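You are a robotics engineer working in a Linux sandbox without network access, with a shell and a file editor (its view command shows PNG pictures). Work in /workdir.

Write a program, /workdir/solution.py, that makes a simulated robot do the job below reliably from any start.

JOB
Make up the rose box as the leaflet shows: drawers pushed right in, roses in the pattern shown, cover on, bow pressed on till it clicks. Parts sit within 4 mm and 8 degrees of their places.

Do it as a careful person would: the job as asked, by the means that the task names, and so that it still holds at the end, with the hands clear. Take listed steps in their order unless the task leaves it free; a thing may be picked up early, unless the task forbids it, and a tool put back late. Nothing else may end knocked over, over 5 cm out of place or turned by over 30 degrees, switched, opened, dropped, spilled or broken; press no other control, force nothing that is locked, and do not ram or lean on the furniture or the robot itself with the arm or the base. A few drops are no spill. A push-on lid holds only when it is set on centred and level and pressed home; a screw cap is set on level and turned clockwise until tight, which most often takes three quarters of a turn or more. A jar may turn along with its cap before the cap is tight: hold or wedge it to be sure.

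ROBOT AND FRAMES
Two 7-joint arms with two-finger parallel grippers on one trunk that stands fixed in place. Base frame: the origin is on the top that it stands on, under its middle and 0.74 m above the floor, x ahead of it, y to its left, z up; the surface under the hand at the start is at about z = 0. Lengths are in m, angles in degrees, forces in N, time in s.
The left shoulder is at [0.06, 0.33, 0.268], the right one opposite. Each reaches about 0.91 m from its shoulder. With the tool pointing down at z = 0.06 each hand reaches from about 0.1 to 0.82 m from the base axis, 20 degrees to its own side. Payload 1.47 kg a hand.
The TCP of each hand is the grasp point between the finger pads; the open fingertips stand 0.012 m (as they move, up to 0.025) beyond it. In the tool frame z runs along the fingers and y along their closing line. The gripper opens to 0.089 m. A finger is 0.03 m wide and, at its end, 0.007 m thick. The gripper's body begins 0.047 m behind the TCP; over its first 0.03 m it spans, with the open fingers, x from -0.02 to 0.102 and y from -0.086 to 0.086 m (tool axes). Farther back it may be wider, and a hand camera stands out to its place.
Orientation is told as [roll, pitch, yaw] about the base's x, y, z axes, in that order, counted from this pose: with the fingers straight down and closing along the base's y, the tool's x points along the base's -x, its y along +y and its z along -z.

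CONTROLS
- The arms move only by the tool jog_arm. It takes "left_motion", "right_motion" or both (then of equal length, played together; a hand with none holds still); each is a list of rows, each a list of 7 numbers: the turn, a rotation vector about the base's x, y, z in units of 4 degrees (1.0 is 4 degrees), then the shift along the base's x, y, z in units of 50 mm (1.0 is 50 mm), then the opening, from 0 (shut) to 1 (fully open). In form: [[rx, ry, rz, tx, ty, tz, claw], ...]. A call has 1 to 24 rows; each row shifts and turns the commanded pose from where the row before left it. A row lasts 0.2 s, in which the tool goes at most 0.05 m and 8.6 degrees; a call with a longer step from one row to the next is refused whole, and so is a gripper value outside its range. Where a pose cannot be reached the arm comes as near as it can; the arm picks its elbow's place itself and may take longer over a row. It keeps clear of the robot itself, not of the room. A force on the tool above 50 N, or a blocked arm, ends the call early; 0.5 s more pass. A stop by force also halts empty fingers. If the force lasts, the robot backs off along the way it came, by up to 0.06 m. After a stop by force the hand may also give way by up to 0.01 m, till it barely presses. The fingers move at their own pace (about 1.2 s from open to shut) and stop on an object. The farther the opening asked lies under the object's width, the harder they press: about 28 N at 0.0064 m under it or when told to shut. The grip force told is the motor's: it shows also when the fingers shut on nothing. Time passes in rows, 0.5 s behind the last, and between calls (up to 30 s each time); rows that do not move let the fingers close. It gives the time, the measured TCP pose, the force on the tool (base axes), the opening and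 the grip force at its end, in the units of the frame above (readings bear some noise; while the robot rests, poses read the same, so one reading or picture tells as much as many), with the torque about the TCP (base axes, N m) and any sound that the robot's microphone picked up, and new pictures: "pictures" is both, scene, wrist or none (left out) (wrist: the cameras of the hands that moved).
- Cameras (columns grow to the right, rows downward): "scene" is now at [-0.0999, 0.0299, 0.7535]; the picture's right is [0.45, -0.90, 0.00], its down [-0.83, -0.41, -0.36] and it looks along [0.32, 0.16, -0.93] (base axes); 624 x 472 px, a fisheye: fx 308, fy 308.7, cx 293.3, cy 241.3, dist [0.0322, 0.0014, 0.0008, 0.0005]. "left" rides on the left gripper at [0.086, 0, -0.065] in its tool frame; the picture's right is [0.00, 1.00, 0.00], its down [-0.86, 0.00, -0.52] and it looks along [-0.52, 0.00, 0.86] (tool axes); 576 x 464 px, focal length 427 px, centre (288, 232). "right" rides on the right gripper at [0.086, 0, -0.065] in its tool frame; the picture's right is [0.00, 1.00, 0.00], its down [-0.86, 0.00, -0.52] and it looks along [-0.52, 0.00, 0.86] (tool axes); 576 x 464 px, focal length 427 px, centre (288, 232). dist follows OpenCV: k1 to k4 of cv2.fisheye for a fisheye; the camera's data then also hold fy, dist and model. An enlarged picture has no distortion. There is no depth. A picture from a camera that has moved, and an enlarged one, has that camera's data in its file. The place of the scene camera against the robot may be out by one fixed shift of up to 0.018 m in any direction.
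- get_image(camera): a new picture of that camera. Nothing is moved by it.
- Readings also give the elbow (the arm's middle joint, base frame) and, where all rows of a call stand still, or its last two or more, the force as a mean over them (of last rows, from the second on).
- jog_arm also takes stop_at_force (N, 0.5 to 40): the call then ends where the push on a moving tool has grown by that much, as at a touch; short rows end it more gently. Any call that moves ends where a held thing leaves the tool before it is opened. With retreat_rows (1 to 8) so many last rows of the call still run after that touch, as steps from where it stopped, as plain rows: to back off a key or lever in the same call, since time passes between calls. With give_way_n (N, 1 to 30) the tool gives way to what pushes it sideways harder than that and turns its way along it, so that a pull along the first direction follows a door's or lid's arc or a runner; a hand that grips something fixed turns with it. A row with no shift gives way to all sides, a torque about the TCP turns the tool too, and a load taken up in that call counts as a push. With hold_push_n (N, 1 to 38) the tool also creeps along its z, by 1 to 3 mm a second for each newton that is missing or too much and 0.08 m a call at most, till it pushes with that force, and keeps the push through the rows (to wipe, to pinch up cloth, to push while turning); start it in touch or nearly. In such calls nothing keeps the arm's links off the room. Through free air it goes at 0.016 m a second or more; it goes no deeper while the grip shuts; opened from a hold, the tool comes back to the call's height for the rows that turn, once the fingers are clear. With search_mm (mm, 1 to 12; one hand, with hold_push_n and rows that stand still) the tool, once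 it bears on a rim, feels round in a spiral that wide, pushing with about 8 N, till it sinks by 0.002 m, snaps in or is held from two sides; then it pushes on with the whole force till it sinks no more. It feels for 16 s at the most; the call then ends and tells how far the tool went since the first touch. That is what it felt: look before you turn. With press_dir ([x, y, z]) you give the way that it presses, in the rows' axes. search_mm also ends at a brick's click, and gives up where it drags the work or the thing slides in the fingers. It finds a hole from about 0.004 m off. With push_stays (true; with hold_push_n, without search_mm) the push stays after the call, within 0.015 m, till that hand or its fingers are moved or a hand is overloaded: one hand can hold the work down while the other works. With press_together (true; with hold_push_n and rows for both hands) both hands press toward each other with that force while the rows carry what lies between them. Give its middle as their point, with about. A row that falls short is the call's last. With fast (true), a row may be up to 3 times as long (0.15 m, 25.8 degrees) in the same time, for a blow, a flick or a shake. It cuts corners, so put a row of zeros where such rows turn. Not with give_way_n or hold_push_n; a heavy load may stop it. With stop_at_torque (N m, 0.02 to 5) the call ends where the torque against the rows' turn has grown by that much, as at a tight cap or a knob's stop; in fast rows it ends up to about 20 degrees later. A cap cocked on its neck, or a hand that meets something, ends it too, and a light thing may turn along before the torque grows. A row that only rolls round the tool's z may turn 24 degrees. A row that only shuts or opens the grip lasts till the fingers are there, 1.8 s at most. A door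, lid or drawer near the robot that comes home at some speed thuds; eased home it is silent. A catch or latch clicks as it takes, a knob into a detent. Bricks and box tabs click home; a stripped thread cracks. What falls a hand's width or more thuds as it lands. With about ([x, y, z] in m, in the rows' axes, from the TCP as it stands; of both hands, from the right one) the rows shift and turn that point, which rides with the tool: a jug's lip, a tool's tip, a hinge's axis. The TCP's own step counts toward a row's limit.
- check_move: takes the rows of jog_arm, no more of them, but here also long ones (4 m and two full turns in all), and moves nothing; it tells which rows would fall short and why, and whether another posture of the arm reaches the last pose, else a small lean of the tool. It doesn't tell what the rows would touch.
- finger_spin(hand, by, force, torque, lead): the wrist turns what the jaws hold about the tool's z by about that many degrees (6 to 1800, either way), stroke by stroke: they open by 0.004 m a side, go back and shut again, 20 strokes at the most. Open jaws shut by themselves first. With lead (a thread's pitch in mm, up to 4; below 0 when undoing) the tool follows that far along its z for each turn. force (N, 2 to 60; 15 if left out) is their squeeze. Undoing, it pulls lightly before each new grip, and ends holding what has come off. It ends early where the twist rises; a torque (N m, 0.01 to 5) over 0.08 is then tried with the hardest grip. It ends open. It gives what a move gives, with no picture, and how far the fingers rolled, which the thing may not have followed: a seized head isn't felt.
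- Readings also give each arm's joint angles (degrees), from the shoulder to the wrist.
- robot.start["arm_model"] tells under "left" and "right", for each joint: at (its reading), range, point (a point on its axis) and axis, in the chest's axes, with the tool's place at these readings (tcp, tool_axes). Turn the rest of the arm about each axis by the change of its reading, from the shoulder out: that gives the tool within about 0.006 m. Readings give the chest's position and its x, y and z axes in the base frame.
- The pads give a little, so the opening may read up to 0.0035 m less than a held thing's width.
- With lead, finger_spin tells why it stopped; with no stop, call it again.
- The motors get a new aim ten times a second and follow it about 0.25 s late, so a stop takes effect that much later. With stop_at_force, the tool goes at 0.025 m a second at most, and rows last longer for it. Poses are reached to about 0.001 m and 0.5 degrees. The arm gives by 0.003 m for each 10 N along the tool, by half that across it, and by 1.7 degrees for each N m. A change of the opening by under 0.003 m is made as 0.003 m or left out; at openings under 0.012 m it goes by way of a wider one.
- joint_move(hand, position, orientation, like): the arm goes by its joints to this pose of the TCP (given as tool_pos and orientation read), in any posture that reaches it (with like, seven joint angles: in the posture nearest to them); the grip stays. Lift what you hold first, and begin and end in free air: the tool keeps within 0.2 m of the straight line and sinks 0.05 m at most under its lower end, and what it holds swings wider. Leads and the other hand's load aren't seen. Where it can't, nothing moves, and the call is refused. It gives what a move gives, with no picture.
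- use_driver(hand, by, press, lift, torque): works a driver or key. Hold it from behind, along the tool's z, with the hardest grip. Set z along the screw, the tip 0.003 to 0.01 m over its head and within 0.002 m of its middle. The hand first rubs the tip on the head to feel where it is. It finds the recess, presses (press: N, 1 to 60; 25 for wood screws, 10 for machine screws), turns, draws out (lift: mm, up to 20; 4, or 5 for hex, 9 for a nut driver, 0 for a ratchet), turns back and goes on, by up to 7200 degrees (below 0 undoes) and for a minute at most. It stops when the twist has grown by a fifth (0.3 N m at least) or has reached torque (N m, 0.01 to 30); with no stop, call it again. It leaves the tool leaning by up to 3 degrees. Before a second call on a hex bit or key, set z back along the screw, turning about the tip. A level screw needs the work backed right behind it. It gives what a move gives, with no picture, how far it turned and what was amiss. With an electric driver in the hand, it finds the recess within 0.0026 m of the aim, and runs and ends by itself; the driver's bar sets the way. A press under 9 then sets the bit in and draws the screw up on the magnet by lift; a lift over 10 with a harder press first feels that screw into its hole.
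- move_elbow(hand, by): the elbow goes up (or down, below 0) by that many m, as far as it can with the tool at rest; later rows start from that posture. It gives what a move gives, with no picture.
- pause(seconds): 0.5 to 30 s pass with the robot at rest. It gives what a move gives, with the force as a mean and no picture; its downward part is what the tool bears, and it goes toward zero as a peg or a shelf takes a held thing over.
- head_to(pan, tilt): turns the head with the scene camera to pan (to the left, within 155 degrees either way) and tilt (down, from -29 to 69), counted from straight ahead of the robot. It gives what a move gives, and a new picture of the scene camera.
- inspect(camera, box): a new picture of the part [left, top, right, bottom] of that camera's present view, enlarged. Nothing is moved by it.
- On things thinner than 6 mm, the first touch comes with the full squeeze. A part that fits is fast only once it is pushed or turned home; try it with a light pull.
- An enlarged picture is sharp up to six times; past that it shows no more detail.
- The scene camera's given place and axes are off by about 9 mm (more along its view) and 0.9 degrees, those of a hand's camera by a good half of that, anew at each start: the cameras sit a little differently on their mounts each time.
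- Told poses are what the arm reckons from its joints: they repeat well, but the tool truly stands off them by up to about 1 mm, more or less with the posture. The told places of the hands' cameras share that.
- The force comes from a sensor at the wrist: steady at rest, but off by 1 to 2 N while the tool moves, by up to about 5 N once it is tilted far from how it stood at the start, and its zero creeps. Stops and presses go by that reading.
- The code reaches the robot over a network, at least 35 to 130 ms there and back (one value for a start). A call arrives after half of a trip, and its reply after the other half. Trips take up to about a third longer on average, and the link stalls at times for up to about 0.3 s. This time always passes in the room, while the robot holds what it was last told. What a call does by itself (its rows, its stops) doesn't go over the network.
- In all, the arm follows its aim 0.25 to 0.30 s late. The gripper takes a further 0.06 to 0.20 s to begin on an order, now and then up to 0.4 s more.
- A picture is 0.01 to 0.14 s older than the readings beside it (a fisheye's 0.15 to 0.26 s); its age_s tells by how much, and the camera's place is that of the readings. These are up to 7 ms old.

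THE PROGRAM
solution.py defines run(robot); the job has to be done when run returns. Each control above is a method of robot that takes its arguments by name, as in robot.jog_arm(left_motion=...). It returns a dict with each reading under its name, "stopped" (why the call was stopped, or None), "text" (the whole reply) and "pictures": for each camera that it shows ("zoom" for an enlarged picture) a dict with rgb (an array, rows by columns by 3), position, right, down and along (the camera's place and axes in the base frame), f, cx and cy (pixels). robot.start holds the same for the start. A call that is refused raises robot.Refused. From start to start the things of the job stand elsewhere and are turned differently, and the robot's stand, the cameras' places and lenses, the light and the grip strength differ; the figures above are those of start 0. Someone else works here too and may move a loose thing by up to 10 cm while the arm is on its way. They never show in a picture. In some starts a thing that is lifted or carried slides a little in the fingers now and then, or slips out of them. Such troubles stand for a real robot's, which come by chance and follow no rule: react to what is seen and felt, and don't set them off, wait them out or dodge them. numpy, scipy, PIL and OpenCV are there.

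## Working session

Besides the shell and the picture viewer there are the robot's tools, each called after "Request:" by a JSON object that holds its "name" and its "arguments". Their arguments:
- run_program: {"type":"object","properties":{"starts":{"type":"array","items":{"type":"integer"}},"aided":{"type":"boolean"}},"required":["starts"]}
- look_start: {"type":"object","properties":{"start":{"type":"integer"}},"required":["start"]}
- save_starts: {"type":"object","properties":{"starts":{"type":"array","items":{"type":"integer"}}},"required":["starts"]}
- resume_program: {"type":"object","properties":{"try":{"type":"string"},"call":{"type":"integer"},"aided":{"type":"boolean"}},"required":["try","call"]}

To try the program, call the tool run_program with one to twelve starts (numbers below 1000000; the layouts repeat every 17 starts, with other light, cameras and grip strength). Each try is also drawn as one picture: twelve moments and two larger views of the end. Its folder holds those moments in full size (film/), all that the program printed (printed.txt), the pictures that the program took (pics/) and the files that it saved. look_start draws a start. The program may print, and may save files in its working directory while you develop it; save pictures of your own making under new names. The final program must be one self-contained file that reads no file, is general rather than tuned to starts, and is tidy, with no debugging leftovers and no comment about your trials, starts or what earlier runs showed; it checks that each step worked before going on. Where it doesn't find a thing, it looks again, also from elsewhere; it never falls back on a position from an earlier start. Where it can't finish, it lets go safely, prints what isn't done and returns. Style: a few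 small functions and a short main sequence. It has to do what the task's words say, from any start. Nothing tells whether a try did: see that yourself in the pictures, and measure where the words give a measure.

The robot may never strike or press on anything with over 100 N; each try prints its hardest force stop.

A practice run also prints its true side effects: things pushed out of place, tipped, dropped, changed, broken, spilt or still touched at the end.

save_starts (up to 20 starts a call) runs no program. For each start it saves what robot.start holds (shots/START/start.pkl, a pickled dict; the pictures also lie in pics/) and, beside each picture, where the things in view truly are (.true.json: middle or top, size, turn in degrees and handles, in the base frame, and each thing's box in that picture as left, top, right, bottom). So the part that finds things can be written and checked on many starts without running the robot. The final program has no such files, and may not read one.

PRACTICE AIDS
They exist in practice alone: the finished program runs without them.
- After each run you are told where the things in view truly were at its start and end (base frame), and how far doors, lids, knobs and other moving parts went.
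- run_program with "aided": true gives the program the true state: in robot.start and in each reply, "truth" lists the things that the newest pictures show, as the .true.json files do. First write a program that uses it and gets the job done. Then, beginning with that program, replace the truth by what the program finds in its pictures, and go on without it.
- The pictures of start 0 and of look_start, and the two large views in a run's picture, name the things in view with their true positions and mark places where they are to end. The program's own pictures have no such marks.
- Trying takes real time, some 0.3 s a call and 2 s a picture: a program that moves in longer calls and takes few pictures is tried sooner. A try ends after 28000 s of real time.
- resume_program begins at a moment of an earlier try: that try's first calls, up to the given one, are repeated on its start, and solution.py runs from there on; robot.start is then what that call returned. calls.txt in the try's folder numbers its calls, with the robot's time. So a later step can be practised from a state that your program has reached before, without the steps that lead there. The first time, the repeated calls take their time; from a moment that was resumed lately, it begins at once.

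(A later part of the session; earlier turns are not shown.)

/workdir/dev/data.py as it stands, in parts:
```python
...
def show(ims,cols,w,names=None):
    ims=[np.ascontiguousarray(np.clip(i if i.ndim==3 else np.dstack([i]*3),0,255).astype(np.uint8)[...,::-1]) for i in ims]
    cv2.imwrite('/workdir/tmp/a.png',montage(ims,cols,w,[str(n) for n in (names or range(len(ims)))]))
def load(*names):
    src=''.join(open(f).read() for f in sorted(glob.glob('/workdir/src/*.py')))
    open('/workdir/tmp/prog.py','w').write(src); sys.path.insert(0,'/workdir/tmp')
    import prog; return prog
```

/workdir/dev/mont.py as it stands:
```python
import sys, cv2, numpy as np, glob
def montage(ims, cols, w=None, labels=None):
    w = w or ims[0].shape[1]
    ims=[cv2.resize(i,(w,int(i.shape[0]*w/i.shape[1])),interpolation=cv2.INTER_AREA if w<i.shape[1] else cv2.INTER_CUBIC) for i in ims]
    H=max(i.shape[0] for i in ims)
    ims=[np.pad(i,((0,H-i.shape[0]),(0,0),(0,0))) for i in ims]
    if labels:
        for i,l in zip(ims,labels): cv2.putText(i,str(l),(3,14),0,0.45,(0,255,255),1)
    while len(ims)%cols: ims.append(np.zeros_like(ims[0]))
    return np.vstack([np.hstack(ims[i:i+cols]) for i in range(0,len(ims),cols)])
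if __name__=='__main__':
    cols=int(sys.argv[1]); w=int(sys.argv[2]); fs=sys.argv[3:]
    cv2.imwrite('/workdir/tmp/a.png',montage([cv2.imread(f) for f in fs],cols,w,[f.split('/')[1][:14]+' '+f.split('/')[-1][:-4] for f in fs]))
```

```bash
cd /workdir && cat src/20_arm.py
```

```text
# ---------------------------------------------------------------- arms

@dataclass(eq=False)
class Move:
    """A way to do a step: the arm travels to the first pose and jogs through the others."""
    arm: "Arm"
    poses: list
    cost: float = 0.0
    gap: float = FULL_GAP
    held: Thing = None  # what the hand holds, in its tool axes
    lift: float = 0.0  # by which the arm goes up from the last pose, if it doesn't go back the way it came
    postures: np.ndarray = None


def hand_with(gap, held):
    return np.r_[hand_balls(gap), held.balls()] if held else hand_balls(gap)


def closeness(move, solids):
    """A cost for bringing the hand, and what it holds on the way to the last pose, near to things."""
    hands = [hand_with(move.gap, move.held)] * max(len(move.poses) - 1, 1) + [hand_balls(move.gap)]
    balls = np.concatenate([placed(hand, *pose) for hand, pose in zip(hands, move.poses)])
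    gaps = np.min([clearance(balls, solids), clearance(balls, COLUMNS) - 0.014, balls[:, 2] - balls[:, 3] + 0.003], 0)
    cost = 25 * (0.008 - gaps).clip(0).sum() + 300 * (-gaps).clip(0).sum()
    cost += min(5.0, 60 * (0.005 - move.arm.table.clutter_gaps(balls)).clip(0).sum())
    return cost if gaps.min() > -0.003 else np.inf


def likeness(move, other):
    """Whether two moves end in much the same pose of the same arm."""
    (pos, axes), (other_pos, other_axes) = move.poses[-1], other.poses[-1]
    return move.arm is other.arm and norm(pos - other_pos) < 0.02 and abs(axes - other_axes).max() < 0.4


def ranked(moves, ignore=()):
    """Those of the moves that can be made, the cheapest first in closeness to things and in posture."""
    moves = [move for move in moves if all(norm(pos - SHOULDER[move.arm.side]) < 0.88 for pos, _ in move.poses)]
    solids = moves[0].arm.table.solids(ignore) if moves else []
    for move in moves:
        move.cost += closeness(move, solids) + 0.1 * (1 - move.arm.axes[:, 0] @ move.poses[0][1][:, 0])
        move.cost += 2.5 * sum(likeness(move, failed) for failed in move.arm.table.failed)
    waiting, ready = sorted((move for move in moves if move.cost < WORST_COST), key=lambda move: move.cost), []
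    while waiting or ready:
        if waiting and not (ready and ready[0].cost < waiting[0].cost + 0.6):
            move = waiting.pop(0)
            move.cost += move.arm.choose_postures(move, solids)
            ready = sorted(ready + [move] * int(move.cost < WORST_COST), key=lambda move: move.cost)
        else:
            yield ready.pop(0)


def best_move(moves, ignore=()):
    return next(ranked(moves, ignore), None)


class Arm:
    """One arm with its hand and its camera."""

    def __init__(self, side, robot, readings, table):
        self.side, self.robot, self.readings, self.table = side, robot, readings, table
        self.other = None
        self.asked_gap, self.held = FULL_GAP, None
        self.home, self.resting = None, False
        self.clicked = False  # whether a click was heard in a move of this arm
        self.camera = Camera()

    pos = property(lambda self: np.array(self.readings[self.side + "_tool_pos"]))
    axes = property(lambda self: turn("xyz", *self.readings[self.side + "_orientation"]) @ tool_axes(0))
    joints = property(lambda self: np.array(self.readings[self.side + "_joint angles"]))
    gap = property(lambda self: self.readings[self.side + "_finger_gap"])
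    load = property(lambda self: self.held.carried(self.pos, self.axes))
    rest_joints = property(lambda self: self.home.postures[0] if self.home and not self.resting else self.joints)

    def call(self, control, **arguments):
        """Uses a control; tells why it was stopped, if it was."""
        self.readings.update(getattr(self.robot, control)(**arguments))
        self.resting = False
        self.clicked |= any(sound in self.readings["text"].partition("heard")[2] for sound in ("snap", "click"))
        for arm in (self, self.other):
            if arm.held and arm.gap < arm.asked_gap + 0.0018:
                kind, arm.held = arm.held.kind, None
                raise Trouble(f"the {arm.side} hand has lost hold of the {NAMES[kind]}")
        return self.readings["stopped"]

    def nears_wall(self, pos, axes):
        """Whether the elbow, which the robot places itself in a jog, would drift against a wall."""
        links = arm_balls(self.side, follow(self.side, self.joints, pos, axes))
        gaps = clearance(links[:, 3:], self.table.walls).min(1)
        return gaps.min() < min(gaps[0] - 0.002, 0)

    def jog(self, pos=None, axes=None, step=0.03, rows=1, **options):
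        """Goes straight to a pose; tells why it was stopped, if it was."""
        pos, axes = self.pos if pos is None else pos, self.axes if axes is None else axes
        if self.nears_wall(pos, axes):
            raise Trouble(f"the {self.side} elbow would come too near to a wall")
        shift, spin = pos - self.pos, Rotation.from_matrix(axes @ self.axes.T).as_rotvec(degrees=True)
        count = int(np.ceil(max(rows, norm(shift) / step, norm(spin) / 6)))
        row = [float(v) for v in (*spin / count / 4, *shift / count / 0.05, self.asked_gap / FULL_GAP)]
        for done in range(0, count, 24):
            stopped = self.call("jog_arm", **{self.side + "_motion": [row] * min(24, count - done)}, **options)
            if stopped:
                return stopped
        return None

    def go(self, pos, axes=None, step=0.03):
        """Goes a short way to a pose through free air; by the joints, where the elbow has to be kept off a wall."""
        axes = self.axes if axes is None else axes
        if self.nears_wall(pos, axes):
            choices = inverse(self.side, pos, axes)
            choices = choices[clearance(arm_balls(self.side, choices)[:, 3:], self.table.walls).min(1) > 0]
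            if len(choices) and self.swing(choices[norm(choices - self.joints).argmin()], pos, axes):
                return
        for _ in range(2):
            stopped = self.jog(pos, axes, step)
            if norm(self.pos - pos) < 0.004:
                return
            if stopped and "left the tool" not in stopped:
                break
        raise Trouble(f"the {self.side} arm was held up")

    def feel(self, pos, axes=None, force=3.0, step=0.005, expected=0.008):
        """Goes slowly toward a pose; tells whether it touched something.

        Farther from the pose than a touch is expected, it takes two stops at one place to count as one,
        since the sensor's noise and a swaying load stop it, too.
        """
        for attempt, extra in enumerate((0, 0, 1, 2, 3, 3, 3)):
            before = self.pos
            if not self.jog(pos, axes, step, stop_at_force=force + extra):
                return False
            if "blocked" in self.readings["stopped"]:
                raise Trouble(f"the {self.side} arm was held up")
            if norm(self.pos - pos) < expected or attempt and norm(self.pos - before) < 0.003:
                break
        return True

    def set_gap(self, gap):
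        """Asks the fingers for a gap and gives the one that they reach."""
        if abs(gap - self.asked_gap) > 1e-4:
            self.asked_gap = gap
            self.jog()
        return self.gap

    def lowest(self):
        """The height of the fingers' lowest point."""
        balls = placed(hand_balls(self.gap), self.pos, self.axes)
        return (balls[:, 2] - balls[:, 3]).min()

    def release(self, gap):
        thing, self.held = self.load, None
        self.set_gap(gap)
        return thing

    def hide_in(self, view):
        """Marks the arm and what it holds as not seen."""
        own = view.camera is self.camera
        model = hand_balls(self.gap)
        hand = placed(model, self.pos, self.axes)
        chain = np.r_[arm_balls(self.side, self.joints)[0], hand[[4, 3, 0]]]
        for link in range(3 if own else len(chain) - 1):
            view.hide(chain[link:link + 2])
        for side in (-1, 1):
            view.hide(hand[(side * model[:, 1] > 0) & (model[:, 0] < 0.05) & (model[:, 2] > -0.06)])
        if self.held and not (own and (self.held.is_rose or self.held.kind == "cover")):
            view.hide(self.load.balls() + [0, 0, 0, 0.004])

    def view(self):
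        view = View(self.camera, self.robot.get_image(camera=self.side)["pictures"][self.side])
        hide_robot(view, (self, self.other))
        return view

    def balls(self, joints):
        hand = placed(hand_with(self.gap, self.held), *forward(self.side, joints)[2:])
        return np.r_[arm_balls(self.side, joints)[0], hand[0], [[*SHOULDER[self.side], 0.075]]]

    def link_gaps(self, joints, solids, other_joints):
        """For rows of joint angles: the least room between the links and the room or the robot."""
        links = arm_balls(self.side, joints)
        hand = hand_balls(FULL_GAP)
        hand = placed(hand[hand[:, 3] > 0.014], *forward(self.side, joints)[2:])
        return np.min([clearance(links[:, 3:], solids).min(1), (links[:, 3:, 2] - links[:, 3:, 3]).min(1) - 0.03,
                       ball_gaps(np.concatenate([links, hand], 1), self.other.balls(other_joints)) - 0.038,
                       ball_gaps(hand, links[:, :4]) - 0.008, ball_gaps(links[:, -1:], links[:, :3]) + 0.02,
                       ball_gaps(hand, links[:, 6:8]) - 0.012, clearance(hand, [BEHIND]).min(1),
                       clearance(links[:, 3:], MAST).min(1) - 0.018], axis=0)

    def load_gaps(self, joints, held, other_joints):
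        """For rows of joint angles: the least room between a held thing and this upper arm or the other arm."""
        if not held:
            return np.ones(len(joints))
        load = placed(held.balls(), *forward(self.side, joints)[2:])
        return np.minimum(ball_gaps(load, arm_balls(self.side, joints)[:, :4]),
                          ball_gaps(load, self.other.balls(other_joints)))

    def posture_cost(self, joints, solids, held):
        gaps = np.minimum(self.link_gaps(joints, solids, self.other.rest_joints),
                          self.load_gaps(joints, held, self.other.rest_joints) - 0.008)
        limit = np.minimum(joints - JOINT_RANGE[0], JOINT_RANGE[1] - joints).min(1)
        elbow = forward(self.side, joints)[0]
        return (np.where(gaps < 0, np.inf, 25 * (0.04 - gaps).clip(0)) + 0.12 * (15 - limit).clip(0)
                + 4 * (0.57 - elbow[:, 2]) + 0.004 * abs(joints[:, [2, 4]]).sum(1) + 0.04 * (55 - joints[:, 3]).clip(0)
                + 0.04 * (-45 - joints[:, 1]).clip(0))

    def choose_postures(self, move, solids):
        """Ranks the postures to begin a move in, and gives the cost of the best.

        In a jog the robot picks the posture itself, taken here as the nearest one. Where that one is not clear,
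        another can be had at a cost, except on the way to the last pose.
        """
        stops, (pos, axes) = [], move.poses[-1]
        for pose in [(pos + move.lift * UP, axes)] * bool(move.lift) + move.poses[::-1]:
            choices = inverse(self.side, *pose)
            if not len(choices):
                return np.inf
            stops.insert(0, (choices, self.posture_cost(choices, solids, move.held)))
        first, cost = joints, _ = stops[0]
        for number, (choices, costs) in enumerate(stops[1:] + ([] if move.lift else stops[-2::-1]), 2):
            steps = norm(joints[:, None] - choices[None])
            costs = costs + 0.03 * (steps - 60).clip(0) + 2 * (steps > steps.min(1, keepdims=True))
            picks = (steps + 1000 * (np.isinf(costs) & (number != len(move.poses)))).argmin(1)
            cost, joints = np.maximum(cost, costs[np.arange(len(picks)), picks]), choices[picks]
        cost = cost + 0.001 * abs(first - self.joints).sum(1)
        order = np.argsort(cost)
        move.postures = first[order[cost[order] < cost.min() + 1]][:18:3]
        return cost.min()

    def margins(self, joints):
        """For rows of joint angles: by how much the hand and the links keep more than their distance from things."""
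        solids, hand = self.table.solids(), placed(hand_with(self.gap, self.held), *forward(self.side, joints)[2:])
        return np.array([clearance(hand, solids).min(1) - 0.02, self.table.clutter_gaps(hand).min(1) - 0.01,
                         hand[..., 2].min(1) - 0.155, self.link_gaps(joints, solids, self.other.joints) - 0.01,
                         self.load_gaps(joints, self.held, self.other.joints) - 0.04])

    def way_is_clear(self, start, end):
        """Whether a move by the joints stays near the straight line, and no nearer to things than at its ends."""
        def keeps_distance(joints):
            margins = self.margins(joints)
            return (margins.min(1) > margins[:, [0, -1]].min(1).clip(None, 0) - 0.004).all()

        joints = np.linspace(start, end, 17)
        _, _, pos, axes = forward(self.side, joints)
        off_line = norm(pos[:, None] - np.linspace(pos[0], pos[-1], 17)).min(1).max()
        if off_line > 0.18 or pos[:, 2].min() < pos[[0, -1], 2].min() - 0.04 or not keeps_distance(joints):
            return False
        ups = unit(np.linspace(axes[0, 2], axes[-1, 2], 17))  # with a load, the robot tilts the tool evenly instead
        rocking = norm(axes[:, 2] - ups).max()
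        if not self.held or rocking < 0.02:
            return True
        return rocking < 0.25 and keeps_distance([follow(self.side, posture, place, frame @ turning(up, frame[2]))[-1]
                                                  for posture, place, frame, up in zip(joints, pos, axes, ups)])

    def swing(self, joints, pos, axes):
        """A move by the joints; tells whether the robot made it, and in that posture."""
        orientation = Rotation.from_matrix(axes @ tool_axes(0)).as_euler("xyz", degrees=True)
        try:
            stopped = self.call("joint_move", hand=self.side, position=pos.tolist(),
                                orientation=orientation.tolist(), like=joints.tolist())
        except self.robot.Refused:
            return False
        if stopped:
            if "force" in stopped:
                self.table.struck.append(Block(self.pos - 0.1 * self.axes[:, 2], (0, 0, 0), radius=0.05))
            raise Trouble(f"the {self.side} arm was held up")
        return norm(np.subtract(*forward(self.side, [joints, self.joints])[0])) < 0.04

    def vias(self, goal):
        """Postures that may lead round things: above here and above the goal, high ones, and some in between."""
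        vias, ends = [], np.array([self.joints, goal])
        for joints, pos, axes in zip(ends, *forward(self.side, ends)[2:]):
            for frame in [axes] + [tool_axes(heading(-axes[:, 0]))] * bool(self.held):
                above = inverse(self.side, pos + 0.1 * UP, frame)
                vias += list(above[np.argsort(norm(above - joints))[:1]])
        turns = [heading(pos - SHOULDER[self.side]) * JOINT_SIGN[self.side][0] for pos in forward(self.side, ends)[2]]
        for (lean, bend), base, roll in product(((-15, 110), (5, 75)), (np.mean(turns), *turns, 0), ends[:, 6]):
            vias.append([base, lean, 0, bend, 0, 180 - lean - bend, roll])
        between = np.linspace(*ends, 60) + np.random.default_rng(0).normal([0, -5, 0, -15, 0, 15, 0], 18, (60, 7))
        vias = np.vstack([vias, between[between[:, 1] > min(-45, *ends[:, 1])].clip(*JOINT_RANGE)])
        return vias[(self.margins(vias).T >= self.margins(ends).min(1).clip(None, 0)).all(1)]

    def route(self, goals, barred):
        """The postures along a short and clear way to one of the goals, none of them barred; empty if there is none."""
        nodes = np.vstack([self.joints, goals, self.vias(goals[0])])
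        lengths = norm((nodes[:, None] - nodes[None]) * [1, 1, 1, 1, 1, 1, 0.4]) + 40
        ahead = np.r_[0, 3 * np.arange(len(goals)), lengths[len(goals) + 1:, 1:len(goals) + 1].min(1)]
        done = {i for i, node in enumerate(nodes) if i and any(abs(node - posture).max() < 3 for posture in barred)}
        queue, checks = [(0.0, [0])], 0
        while queue and checks < 500:
            cost, way = heappop(queue)
            last = way[-1]
            if last in done:
                continue
            checks += 1
            if last == 0 or self.way_is_clear(*nodes[way[-2:]]):
                if 0 < last <= len(goals):
                    return list(nodes[way[1:]])
                done.add(last)
                for node in set(range(len(nodes))) - done:
                    heappush(queue, (cost - ahead[last] + lengths[last, node] + ahead[node], way + [node]))
        return []

    def travel(self, move):
        """Takes the arm through free air to the first pose of a move; tells whether it got there."""
        barred = []
        while len(barred) < 4:
            way = self.route(move.postures, barred)
            poses = [[part[0] for part in forward(self.side, via)[2:]] for via in way[:-1]] + move.poses[:1]
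            refused = next((joints for joints, pose in zip(way, poses) if not self.swing(joints, *pose)), None)
            if refused is None:
                return bool(way)
            barred.append(refused)
        return False

    def rise(self, height):
        if self.pos[2] < height - 0.002:
            above = at_height(self.pos, height)
            if self.nears_wall(above, self.axes):
                return self.go(above)
            self.jog(above, step=0.01, stop_at_force=15)

    def choose_home(self):
        """Picks a place to rest: high, to the arm's own side and away from the box."""
        outward = -JOINT_SIGN[self.side][0]
        options = []
        for angle, spin in product(range(-15, 91, 15), (45, 90)):
            pos = at_height(SHOULDER[self.side], 0.41) + turn("Z", outward * angle) @ [0.41, 0, 0]
            near = max(0, 0.6 - norm(pos[:2] - self.table.box.pos[:2])) if self.table.box else 0
            cost = 8 * near + abs(angle - (0 if self.side == "left" else 30)) / 60
            options.append(Move(self, [(pos, tool_axes(outward * (angle + spin)))], cost, self.gap, self.held))
        self.home, self.resting = best_move(options) or self.home, False

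    def rest(self):
        if not self.resting and not self.travel(self.home):
            raise Trouble(f"the {self.side} arm finds no way to its rest")
        self.resting = True


def hide_robot(view, arms):
    for arm in arms:
        arm.hide_in(view)
    for solid in MAST:
        view.hide(solid.corners())


def begin(moves, ignore=()):
    """Takes an arm to the first pose of the best move that it finds a way to; gives that move, or None."""
    for move in islice(ranked(moves, ignore), 4):
        move.arm.other.rest()
        move.arm.table.move = move
        if move.arm.travel(move):
            return move
        move.arm.table.failed.append(move)
    return None


def aimed(axes, target, distance, slant=CAMERA_TILT):
    """The tool's pose in which its camera sees the target, at that slant to the fingers."""
    return target - axes @ (CAMERA_PLACE + distance * turn("Y", -slant)[:, 2]), axes


def look_moves(arms, target, distance, elevations=(88, 72, 59), yaws=range(0, 360, 30)):
    """Moves that point a free hand's camera at a target, clear of the other things and of the row of leaflets."""
    table = arms[0].table
    row = Block(table.all("leaflet")[0].pos + SHEET @ [0.148, 0, 0], (0.152, 2, 0.003), SHEET)
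    for elevation, yaw in product(elevations, yaws):
        pose = aimed(tool_axes(yaw, elevation - 90 + CAMERA_TILT), target, distance)
        hand = placed(hand_balls(FULL_GAP), *pose)
        if clearance(hand, [row]).min() > 0.025 and table.clutter_gaps(hand).min() > 0:
            yield from (Move(arm, [pose], 0.03 * abs(elevation - elevations[0]) + 0.3 * arm.resting)
                        for arm in arms if not arm.held)


def look(moves):
    """The picture from the best of some moves, or None if none can be made."""
    move = begin(moves)
    if move:
        move.arm.set_gap(FULL_GAP)
    return move and move.arm.view()
```

```bash
cd /workdir && head -30 runs/058_start219/calls.txt; cat dev/build.py; ls dev; cat dev/harness.py 2>/dev/null | head -150
```

```text
1 6.4 s joint_move
2 9.5 s joint_move
3 10.9 s head_to
4 11.0 s inspect
5 11.2 s inspect
6 11.3 s inspect
7 13.8 s joint_move
8 15.1 s joint_move
9 17.5 s joint_move
10 19.7 s joint_move
11 19.8 s get_image
12 24.8 s joint_move
13 24.9 s get_image
14 27.3 s joint_move
15 27.4 s get_image
16 31.0 s joint_move
17 34.9 s joint_move
18 36.6 s joint_move
19 38.0 s joint_move
20 38.1 s get_image
21 40.0 s joint_move
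22 40.1 s get_image
23 43.2 s joint_move
24 43.4 s get_image
25 46.7 s joint_move
26 48.1 s joint_move
27 48.2 s get_image
28 49.6 s joint_move
29 49.8 s get_image
30 53.9 s joint_move
"""build.py [--final] [--resume pkl] [--only code] [--trace a,b]"""
import argparse,glob
p=argparse.ArgumentParser(); p.add_argument('--final',action='store_true'); p.add_argument('--resume',default=''); p.add_argument('--only',default=''); p.add_argument('--trace',default=''); p.add_argument('--abort',action='store_true')
a=p.parse_args()
src=''.join(open(f).read() for f in sorted(glob.glob('/workdir/src/*.py')))
if a.final: src=''.join(l for l in src.splitlines(True) if not l.lstrip().startswith('_say(')); assert '_say' not in src and '_err' not in src
if not a.final:
    import os
    if a.only.endswith('.py'): a.only=open(a.only).read()
    src+=f"\n_RESUME={(os.path.abspath(a.resume) if a.resume else '')!r}; _ONLY={a.only!r}; _ABORT={a.abort}; _TRACE={[t for t in a.trace.split(',') if t]!r}\n"+open('/workdir/dev/harness.py').read()
open('/workdir/solution.py','w').write(src); compile(src,'solution.py','exec'); print(len(src.split('\n')),'lines')
build.py
c1.py
c2.py
c3.py
c4.py
c5.py
c6.py
cal0.py
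cmpc.py
col.py
data.py
e.py
e1.py
e2.py
e3.py
e4.py
e5.py
e6.py
e7.py
e8.py
e9.py
ed.py
endchk.py
h1.py
h2.py
harness.py
j1.py
j2.py
j3.py
j4.py
j5.py
j6.py
j7.py
k.py
k1.py
k10.py
k11.py
k12.py
k13.py
k14.py
k15.py
k16.py
k17.py
k18.py
k19.py
k2.py
k20.py
k21.py
k22.py
k23.py
k24.py
k25.py
k26.py
k27.py
k28.py
k29.py
k3.py
k30.py
k31.py
k32.py
k33.py
k34.py
k35.py
k36.py
k37.py
k38.py
k39.py
k4.py
k40.py
k41.py
k42.py
k43.py
k44.py
k45.py
k46.py
k5.py
k6.py
k7.py
k8.py
k9.py
kin0.py
kin1.py
lay.py
lg.sh
lint.py
lm.py
m1.py
m2.py
m3.py
m4.py
m5.py
m6.py
meas0.py
mock.py
mont.py
mv.py
ortho.py
ov.py
pl.py
ps.py
rp.py
s1.py
st.py
sub.py
t.py
t1.py
t2.py
t3.py
t4.py
v1.py
v2.py
v3.py
v4.py
v5.py
v6.py
v7.py
v8.py
v9.py
w1.py
w10.py
w2.py
w3.py
w4.py
w5.py
w6.py
w7.py
w8.py
w9.py
why.py
x1.py
x2.py
xlib.py


# ================================================================ dev harness
import pickle as _pk, time as _time, os as _os, traceback as _tb
class _Proxy:
    def __init__(s, robot): s._r=robot; s.n=0; s.start=robot.start; s.Refused=robot.Refused; s.truth={}; s.t=0; s.texts=[]; s._note(robot.start)
    def _note(s,r):
        s.last=r.get('truth') or getattr(s,'__dict__').get('last',[])
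        for a in r.get('truth') or []:
            s.truth={k:v for k,v in s.truth.items() if not (v['name']==a['name'] and (a['name'] not in('soap rose','soap drawer') or norm(np.subtract(v['centre'],a['centre']))<0.02))}
            s.truth[id(a)]=a
        s.t=r.get('time',s.t)
    def __getattr__(s,name):
        f=getattr(s._r,name)
        def g(**k):
            s.n+=1
            try: r=f(**k)
            except s.Refused as e: _say('REFUSED',name,k.get('hand'),np.round(k.get('position',0),2),np.round(k.get('like',0)),str(e)[:60]); raise
            if r.get('pictures') and name in('get_image','inspect','head_to'): open('shots.txt','a').write(f'{s.n} ')
            s._note(r); side=k.get('hand') or ('left' if 'left_motion' in k else 'right' if 'right_motion' in k else None)
            if side:
                _pk.dump(dict(n=s.n,name=name,side=side,k=k,r={a:b for a,b in r.items() if a not in('pictures','text','truth')}),_MOVES); _MOVES.flush()
            for l in r['text'].split('\n'):
                if l.startswith(('left_','right_','chest','head','time','stops so far','hardest press')) or 'changed by as much' in l or 'picture' in l or not l.strip() or l.startswith('taken') or 'of its own' in l or 'joints allow' in l: continue
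                _say('   text:',l[:160],loud='leant' in l or 'limit' in l)
            if _ABORT and ('leant' in r['text'] or 'blocked' in r['text']): raise SystemExit
            return r
        return g
_R=None; _T0=_time.time()
_LOG=open('log.txt','w'); _MOVES=open('moves.pkl','wb')
def _say(*a,loud=False):
    print(f'[{_R.n} {_R.t:.0f}s]',*a,file=_LOG,flush=True)
    if loud: print(f'[{_R.n}]',*a,flush=True)
_NAME={'box':'rose box','drawer':'soap drawer','cover':'clear cover','bow':'dotted bow','rack':'rose carrier'}
def _err(t):
    s=f'{t.kind}({t.pos[0]:.3f},{t.pos[1]:.3f},{t.pos[2]:.3f} y{t.yaw:.0f}'+(f' t{t.tilt:.0f}' if t.tilt>1 else '')+f' s{t.score:.2f})'
    c=[a for a in _R.truth.values() if _NAME.get(t.kind,'soap rose' if t.is_rose else '')==a['name']]
    if not c: return s
    pos=t.place([0,-0.0065,0]) if t.kind=='drawer' else t.place([0,0,-0.0148]) if t.is_rose else t.pos
    a=min(c,key=lambda a:norm(a['centre'][:2]-pos[:2])); d=(pos[:2]-a['centre'][:2])*1000
    y='' if t.kind=='bow' else f" t{a['tilt']}" if t.is_rose else f" {wrap(t.yaw-a['yaw'],180 if t.kind in('cover','rack') else 360):.1f}"
    return s+f'<{d[0]:.1f},{d[1]:.1f}{y}>'
def _held(arm):
    t=arm.load; c=[a for a in _R.last if _NAME.get(t.kind,'soap rose')==a['name']]
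    if not c: return ''
    a=min(c,key=lambda a:norm(a['centre']-t.pos)); return f"true {(1000*(a['centre']-arm.pos)@arm.axes).round(1)} t{a.get('tilt')} dyaw {wrap(a['yaw']-t.yaw,180):.1f}"
def _fmt(a):
    if isinstance(a,Thing): return _err(a)
    if isinstance(a,Arm): return a.side
    if isinstance(a,Move): return f'Move({a.arm.side} c{a.cost:.1f} {a.poses[-1][0].round(3)} lean{np.degrees(np.arccos(-a.poses[-1][1][2,2])):.0f})'
    if isinstance(a,(list,tuple)): return '['+' '.join(_fmt(b) for b in a)+']'
    if isinstance(a,np.ndarray): return str(a.round(4))
    if isinstance(a,float): return f'{a:.4f}'
    if isinstance(a,dict): return '{%d}'%len(a)
    if isinstance(a,(int,str,bool,type(None))): return str(a)
    return ''
def _trace(name):
    if name not in globals(): return
    f=globals()[name]
    def g(*a,**k):
        r=f(*a,**k); _say(name,*[_fmt(b) for b in a if not isinstance(b,(list,Table))],'->',_fmt(r)); return r
    globals()[name]=g
_ti=Trouble.__init__
def _tinit(s,*a):
    _ti(s,*a); _say('TROUBLE',*a,'|',' < '.join(f'{f.name}:{f.lineno}' for f in _tb.extract_stack()[-2:-6:-1] if f.name!='g'))
Trouble.__init__=_tinit
def _save(bench,tag):
    r=bench.robot; rd=bench.arms[0].readings; rd.pop('pictures',None)
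    for o in (bench,*bench.arms): o.robot=None
    _pk.dump(_plain(bench),open(f'state_{r.n}_{tag}.pkl','wb'))
    for o in (bench,*bench.arms): o.robot=r
import sys as _sys, types as _ty
def _plain(b):
    m=_sys.modules.setdefault('prog',_ty.ModuleType('prog'))
    for c in (Bench,Table,Arm,Camera,Thing,Block,Move): c.__module__='prog'; setattr(m,c.__name__,c)
    return b
def _drawers():
    b=[a for a in _R.last if a['name']=='rose box']
    if b:
        B=Thing('box',np.array(b[0]['centre']),turn('Z',b[0]['yaw'])); d=[B.local(np.array(a['centre'])) for a in _R.last if a['name']=='soap drawer']
        d=[round(float(1000*(p[1]+0.0375)),1) for p in d if abs(p[0])<0.06 and abs(p[1])<0.07]
        if d: _say('drawers at',d)
def _checkpoint(name):
    if name not in globals(): return
    f=globals()[name]
    def g(bench,*a,**k):
        _say(f'== {name}',*[_fmt(b) for b in a],f'real {_time.time()-_T0:.0f} cpu {_time.process_time():.0f}'); _save(bench,name); _drawers(); return f(bench,*a,**k)
    globals()[name]=g
_survey=survey
def survey(bench):
    _save(bench,'survey'); _survey(bench); t=bench.table
    _say('surveyed walls',[round(float(abs(w.centre).max()-2),2) for w in t.walls],'missing',{k:n-len(t.all(k)) for k,n in wanted(bench).items() if n!=len(t.all(k))},f'real {_time.time()-_T0:.0f}s')
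    open('surveys.txt','a').write(' '.join(_err(x) for x in t.things)+'\n'); _save(bench,'surveyed')
for _n in _TRACE: _trace(_n)
for _n in ('fetch','make_room','restore_room'): _checkpoint(_n)
_run=run if 'run' in globals() else None
def run(robot):
    global _R, Bench, survey
    _R=_Proxy(robot)
    if _RESUME:
        _plain(None); b=_pk.load(open(_RESUME,'rb')); _R.n=int(_RESUME.split('state_')[1].split('_')[0])
        for o in (b,*b.arms): o.robot=_R
        for w in b.table.walls[:0]: pass
        b.arms[0].readings.update({k:v for k,v in robot.start.items() if k!='pictures'})
        init=Bench.__init__; Bench.__init__=lambda s,r: s.__dict__.update(b.__dict__)
        real=survey
        def survey(bench):
            global survey
            survey=real
            if 'survey.pkl' in _RESUME: real(bench)
    if _ONLY: exec(_ONLY,{**globals(),'bench':Bench(_R)})
    else:
        try: _run(_R)
        except SystemExit: pass
    _say(f'END real {_time.time()-_T0:.0f}s cpu {_time.process_time():.0f}s',loud=True)
```

```bash
cd /workdir/dev && cat > z1.py <<'E'
from st import *
d='/workdir/runs/058_start219'
calls=[l.split() for l in open(d+'/calls.txt').read().strip().split('\n')]
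fs=[f for f in sorted(glob.glob(d+'/pics/*.png'),key=lambda f:int(f.split('/')[-1].split('_')[0])) if not f.split('/')[-1].startswith('000')]
pc=[int(c[0]) for c in calls if c[-1] in('get_image','inspect','head_to')]
print(len(fs),len(pc))
ps=dict(zip(pc,fs))
code={'joint_move':'m','jog_arm':'j','get_image':'P','inspect':'I','head_to':'H'}
s=''.join(code.get(c[-1],'?') for c in calls)
out=[]
for m in re.finditer(r'H?I+',s):
    i=m.start(); prev=[k for k in pc if k<=i]
    if not prev: continue
    k=prev[-1]; j=json.load(open(ps[k][:-4]+'.json'))
    print(i+1,calls[i][1],s[max(0,k-8):m.end()],k,ps[k].split('/')[-1],np.round(j['position'],3),np.round(j['along'],2))
    out.append((k,ps[k]))
pickle.dump((ps,out),open('/workdir/tmp/z1.pkl','wb'))
E
python3 z1.py; cat data.py | head -40
```

```text
453 453
124 255.2 jjmPmmjPmmHIII 121 149_left.png [0.301 0.071 0.323] [ 0.    0.04 -1.  ]
305 550.4 jjPmjPjPjjjjjjmmHIII 296 338_left.png [0.504 0.492 0.17 ] [ 0.13  0.5  -0.86]
341 615.8 mPmPmPmPjjjjjjjmmmHIII 330 374_left.png [-0.029  0.638  0.176] [ 0.38 -0.66 -0.65]
374 679.0 mPmPmPjPjjjjjmmHIII 366 412_left.png [0.331 0.537 0.177] [-0.   -0.52 -0.85]
428 827.4 PmmPmmmPjmmHIII 424 473_right.png [ 0.512 -0.335  0.202] [-0.42  0.27 -0.86]
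539 1001.8 jjPmjPjPjjjjjmmHIII 531 583_left.png [0.396 0.36  0.178] [-0.    0.52 -0.86]
662 1216.0 PjjjjjjPjmmHIII 658 713_left.png [0.257 0.235 0.273] [ 0.07  0.51 -0.86]
698 1284.2 mPmmmPjPjjjjjmmHIII 690 745_left.png [0.381 0.313 0.192] [-0.72 -0.   -0.69]
734 1350.7 mPmmmPjPjjjjjmmHIII 726 782_left.png [0.364 0.366 0.192] [-0.63 -0.36 -0.69]
772 1417.1 mPmmmPjPjjjjjmmHIII 764 820_left.png [0.369 0.261 0.194] [-0.62  0.36 -0.7 ]
809 1487.7 mmPmmPjPjjjjjmmHIII 801 857_left.png [0.22  0.337 0.237] [ 0.23 -0.14 -0.96]
847 1558.1 mPmmmPjPjjjjjmmHIII 839 895_left.png [0.224 0.274 0.237] [ 0.24  0.14 -0.96]
883 1625.3 mPmmmPjPjjjjjmmHIII 875 931_left.png [0.215 0.303 0.237] [ 0.28 -0.01 -0.96]
920 1698.6 PmmPmmmPjjjjjjmmHIII 911 967_left.png [0.374 0.337 0.264] [-0.5  -0.13 -0.85]
976 1802.7 jjjjjjmPjjjjjjjjjjmmjjjjjmmHIII 956 1012_left.png [0.265 0.37  0.274] [ 0.06 -0.52 -0.85]
1059 1978.5 jPmmmmjPjjjjjmmmmHIII 1049 1107_left.png [-0.083  0.399  0.18 ] [ 0.47  0.36 -0.81]
1117 2099.6 jjjjjjjPjmmHIII 1113 1172_left.png [0.277 0.193 0.274] [-0.05  0.51 -0.86]
1144 2145.8 mPmPmPjPjjjjjmmHIII 1136 1195_left.png [0.358 0.195 0.192] [-0.52  0.51 -0.69]
1171 2189.3 mPmPmPjPjjjjjmmHIII 1163 1222_left.png [0.384 0.27  0.192] [-0.72  0.   -0.69]
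1198 2239.9 mPmPmPjPjjjjjmmHIII 1190 1249_left.png [0.233 0.306 0.237] [ 0.19 -0.2  -0.96]
1225 2285.5 mPmPmPjPjjjjjmmHIII 1217 1276_left.png [0.327 0.357 0.193] [-0.36 -0.63 -0.69]
1254 2340.4 mPmPmPjPjjjjjjjmmHIII 1244 1303_left.png [0.258 0.322 0.237] [ 0.07 -0.27 -0.96]
1300 2421.0 PjjjjjmPjjjjjjjjjjmmjjjjjmmHIII 1280 1339_left.png [0.288 0.326 0.274] [-0.09 -0.51 -0.86]
import pickle,glob,sys,numpy as np,cv2
sys.path.insert(0,'/workdir/dev')
from mont import montage
RUNS={int(d.split('start')[1]):d for d in sorted(glob.glob('/workdir/runs/014_start8')+glob.glob('/workdir/runs/015_*'))}
def log(s): return pickle.load(open(RUNS[s]+'/log.pkl','rb'))
def truth(L):
    T={}
    for p in L:
        for a in p['truth'] or []: T[(a['name'],tuple(np.round(a['centre'],2)))]=a
    return list(T.values())
def show(ims,cols,w,names=None):
    ims=[np.ascontiguousarray(np.clip(i if i.ndim==3 else np.dstack([i]*3),0,255).astype(np.uint8)[...,::-1]) for i in ims]
    cv2.imwrite('/workdir/tmp/a.png',montage(ims,cols,w,[str(n) for n in (names or range(len(ims)))]))
def load(*names):
    src=''.join(open(f).read() for f in sorted(glob.glob('/workdir/src/*.py')))
    open('/workdir/tmp/prog.py','w').write(src); sys.path.insert(0,'/workdir/tmp')
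    import prog; return prog
```

```bash
cd /workdir/dev && cat > z2.py <<'E'
from st import *
ps,out=pickle.load(open('/workdir/tmp/z1.pkl','rb'))
ks=[int(a) for a in sys.argv[1:]]
ks=[max(k for k in ps if k<=n) for n in ks]
show([cv2.imread(ps[k])[...,::-1] for k in ks],4,400,ks)
E
python3 z2.py 296 330 366 531 658 690 726 801 875 911 956 1049 1113 1136 1190 1280
```

```text
(no output)
```

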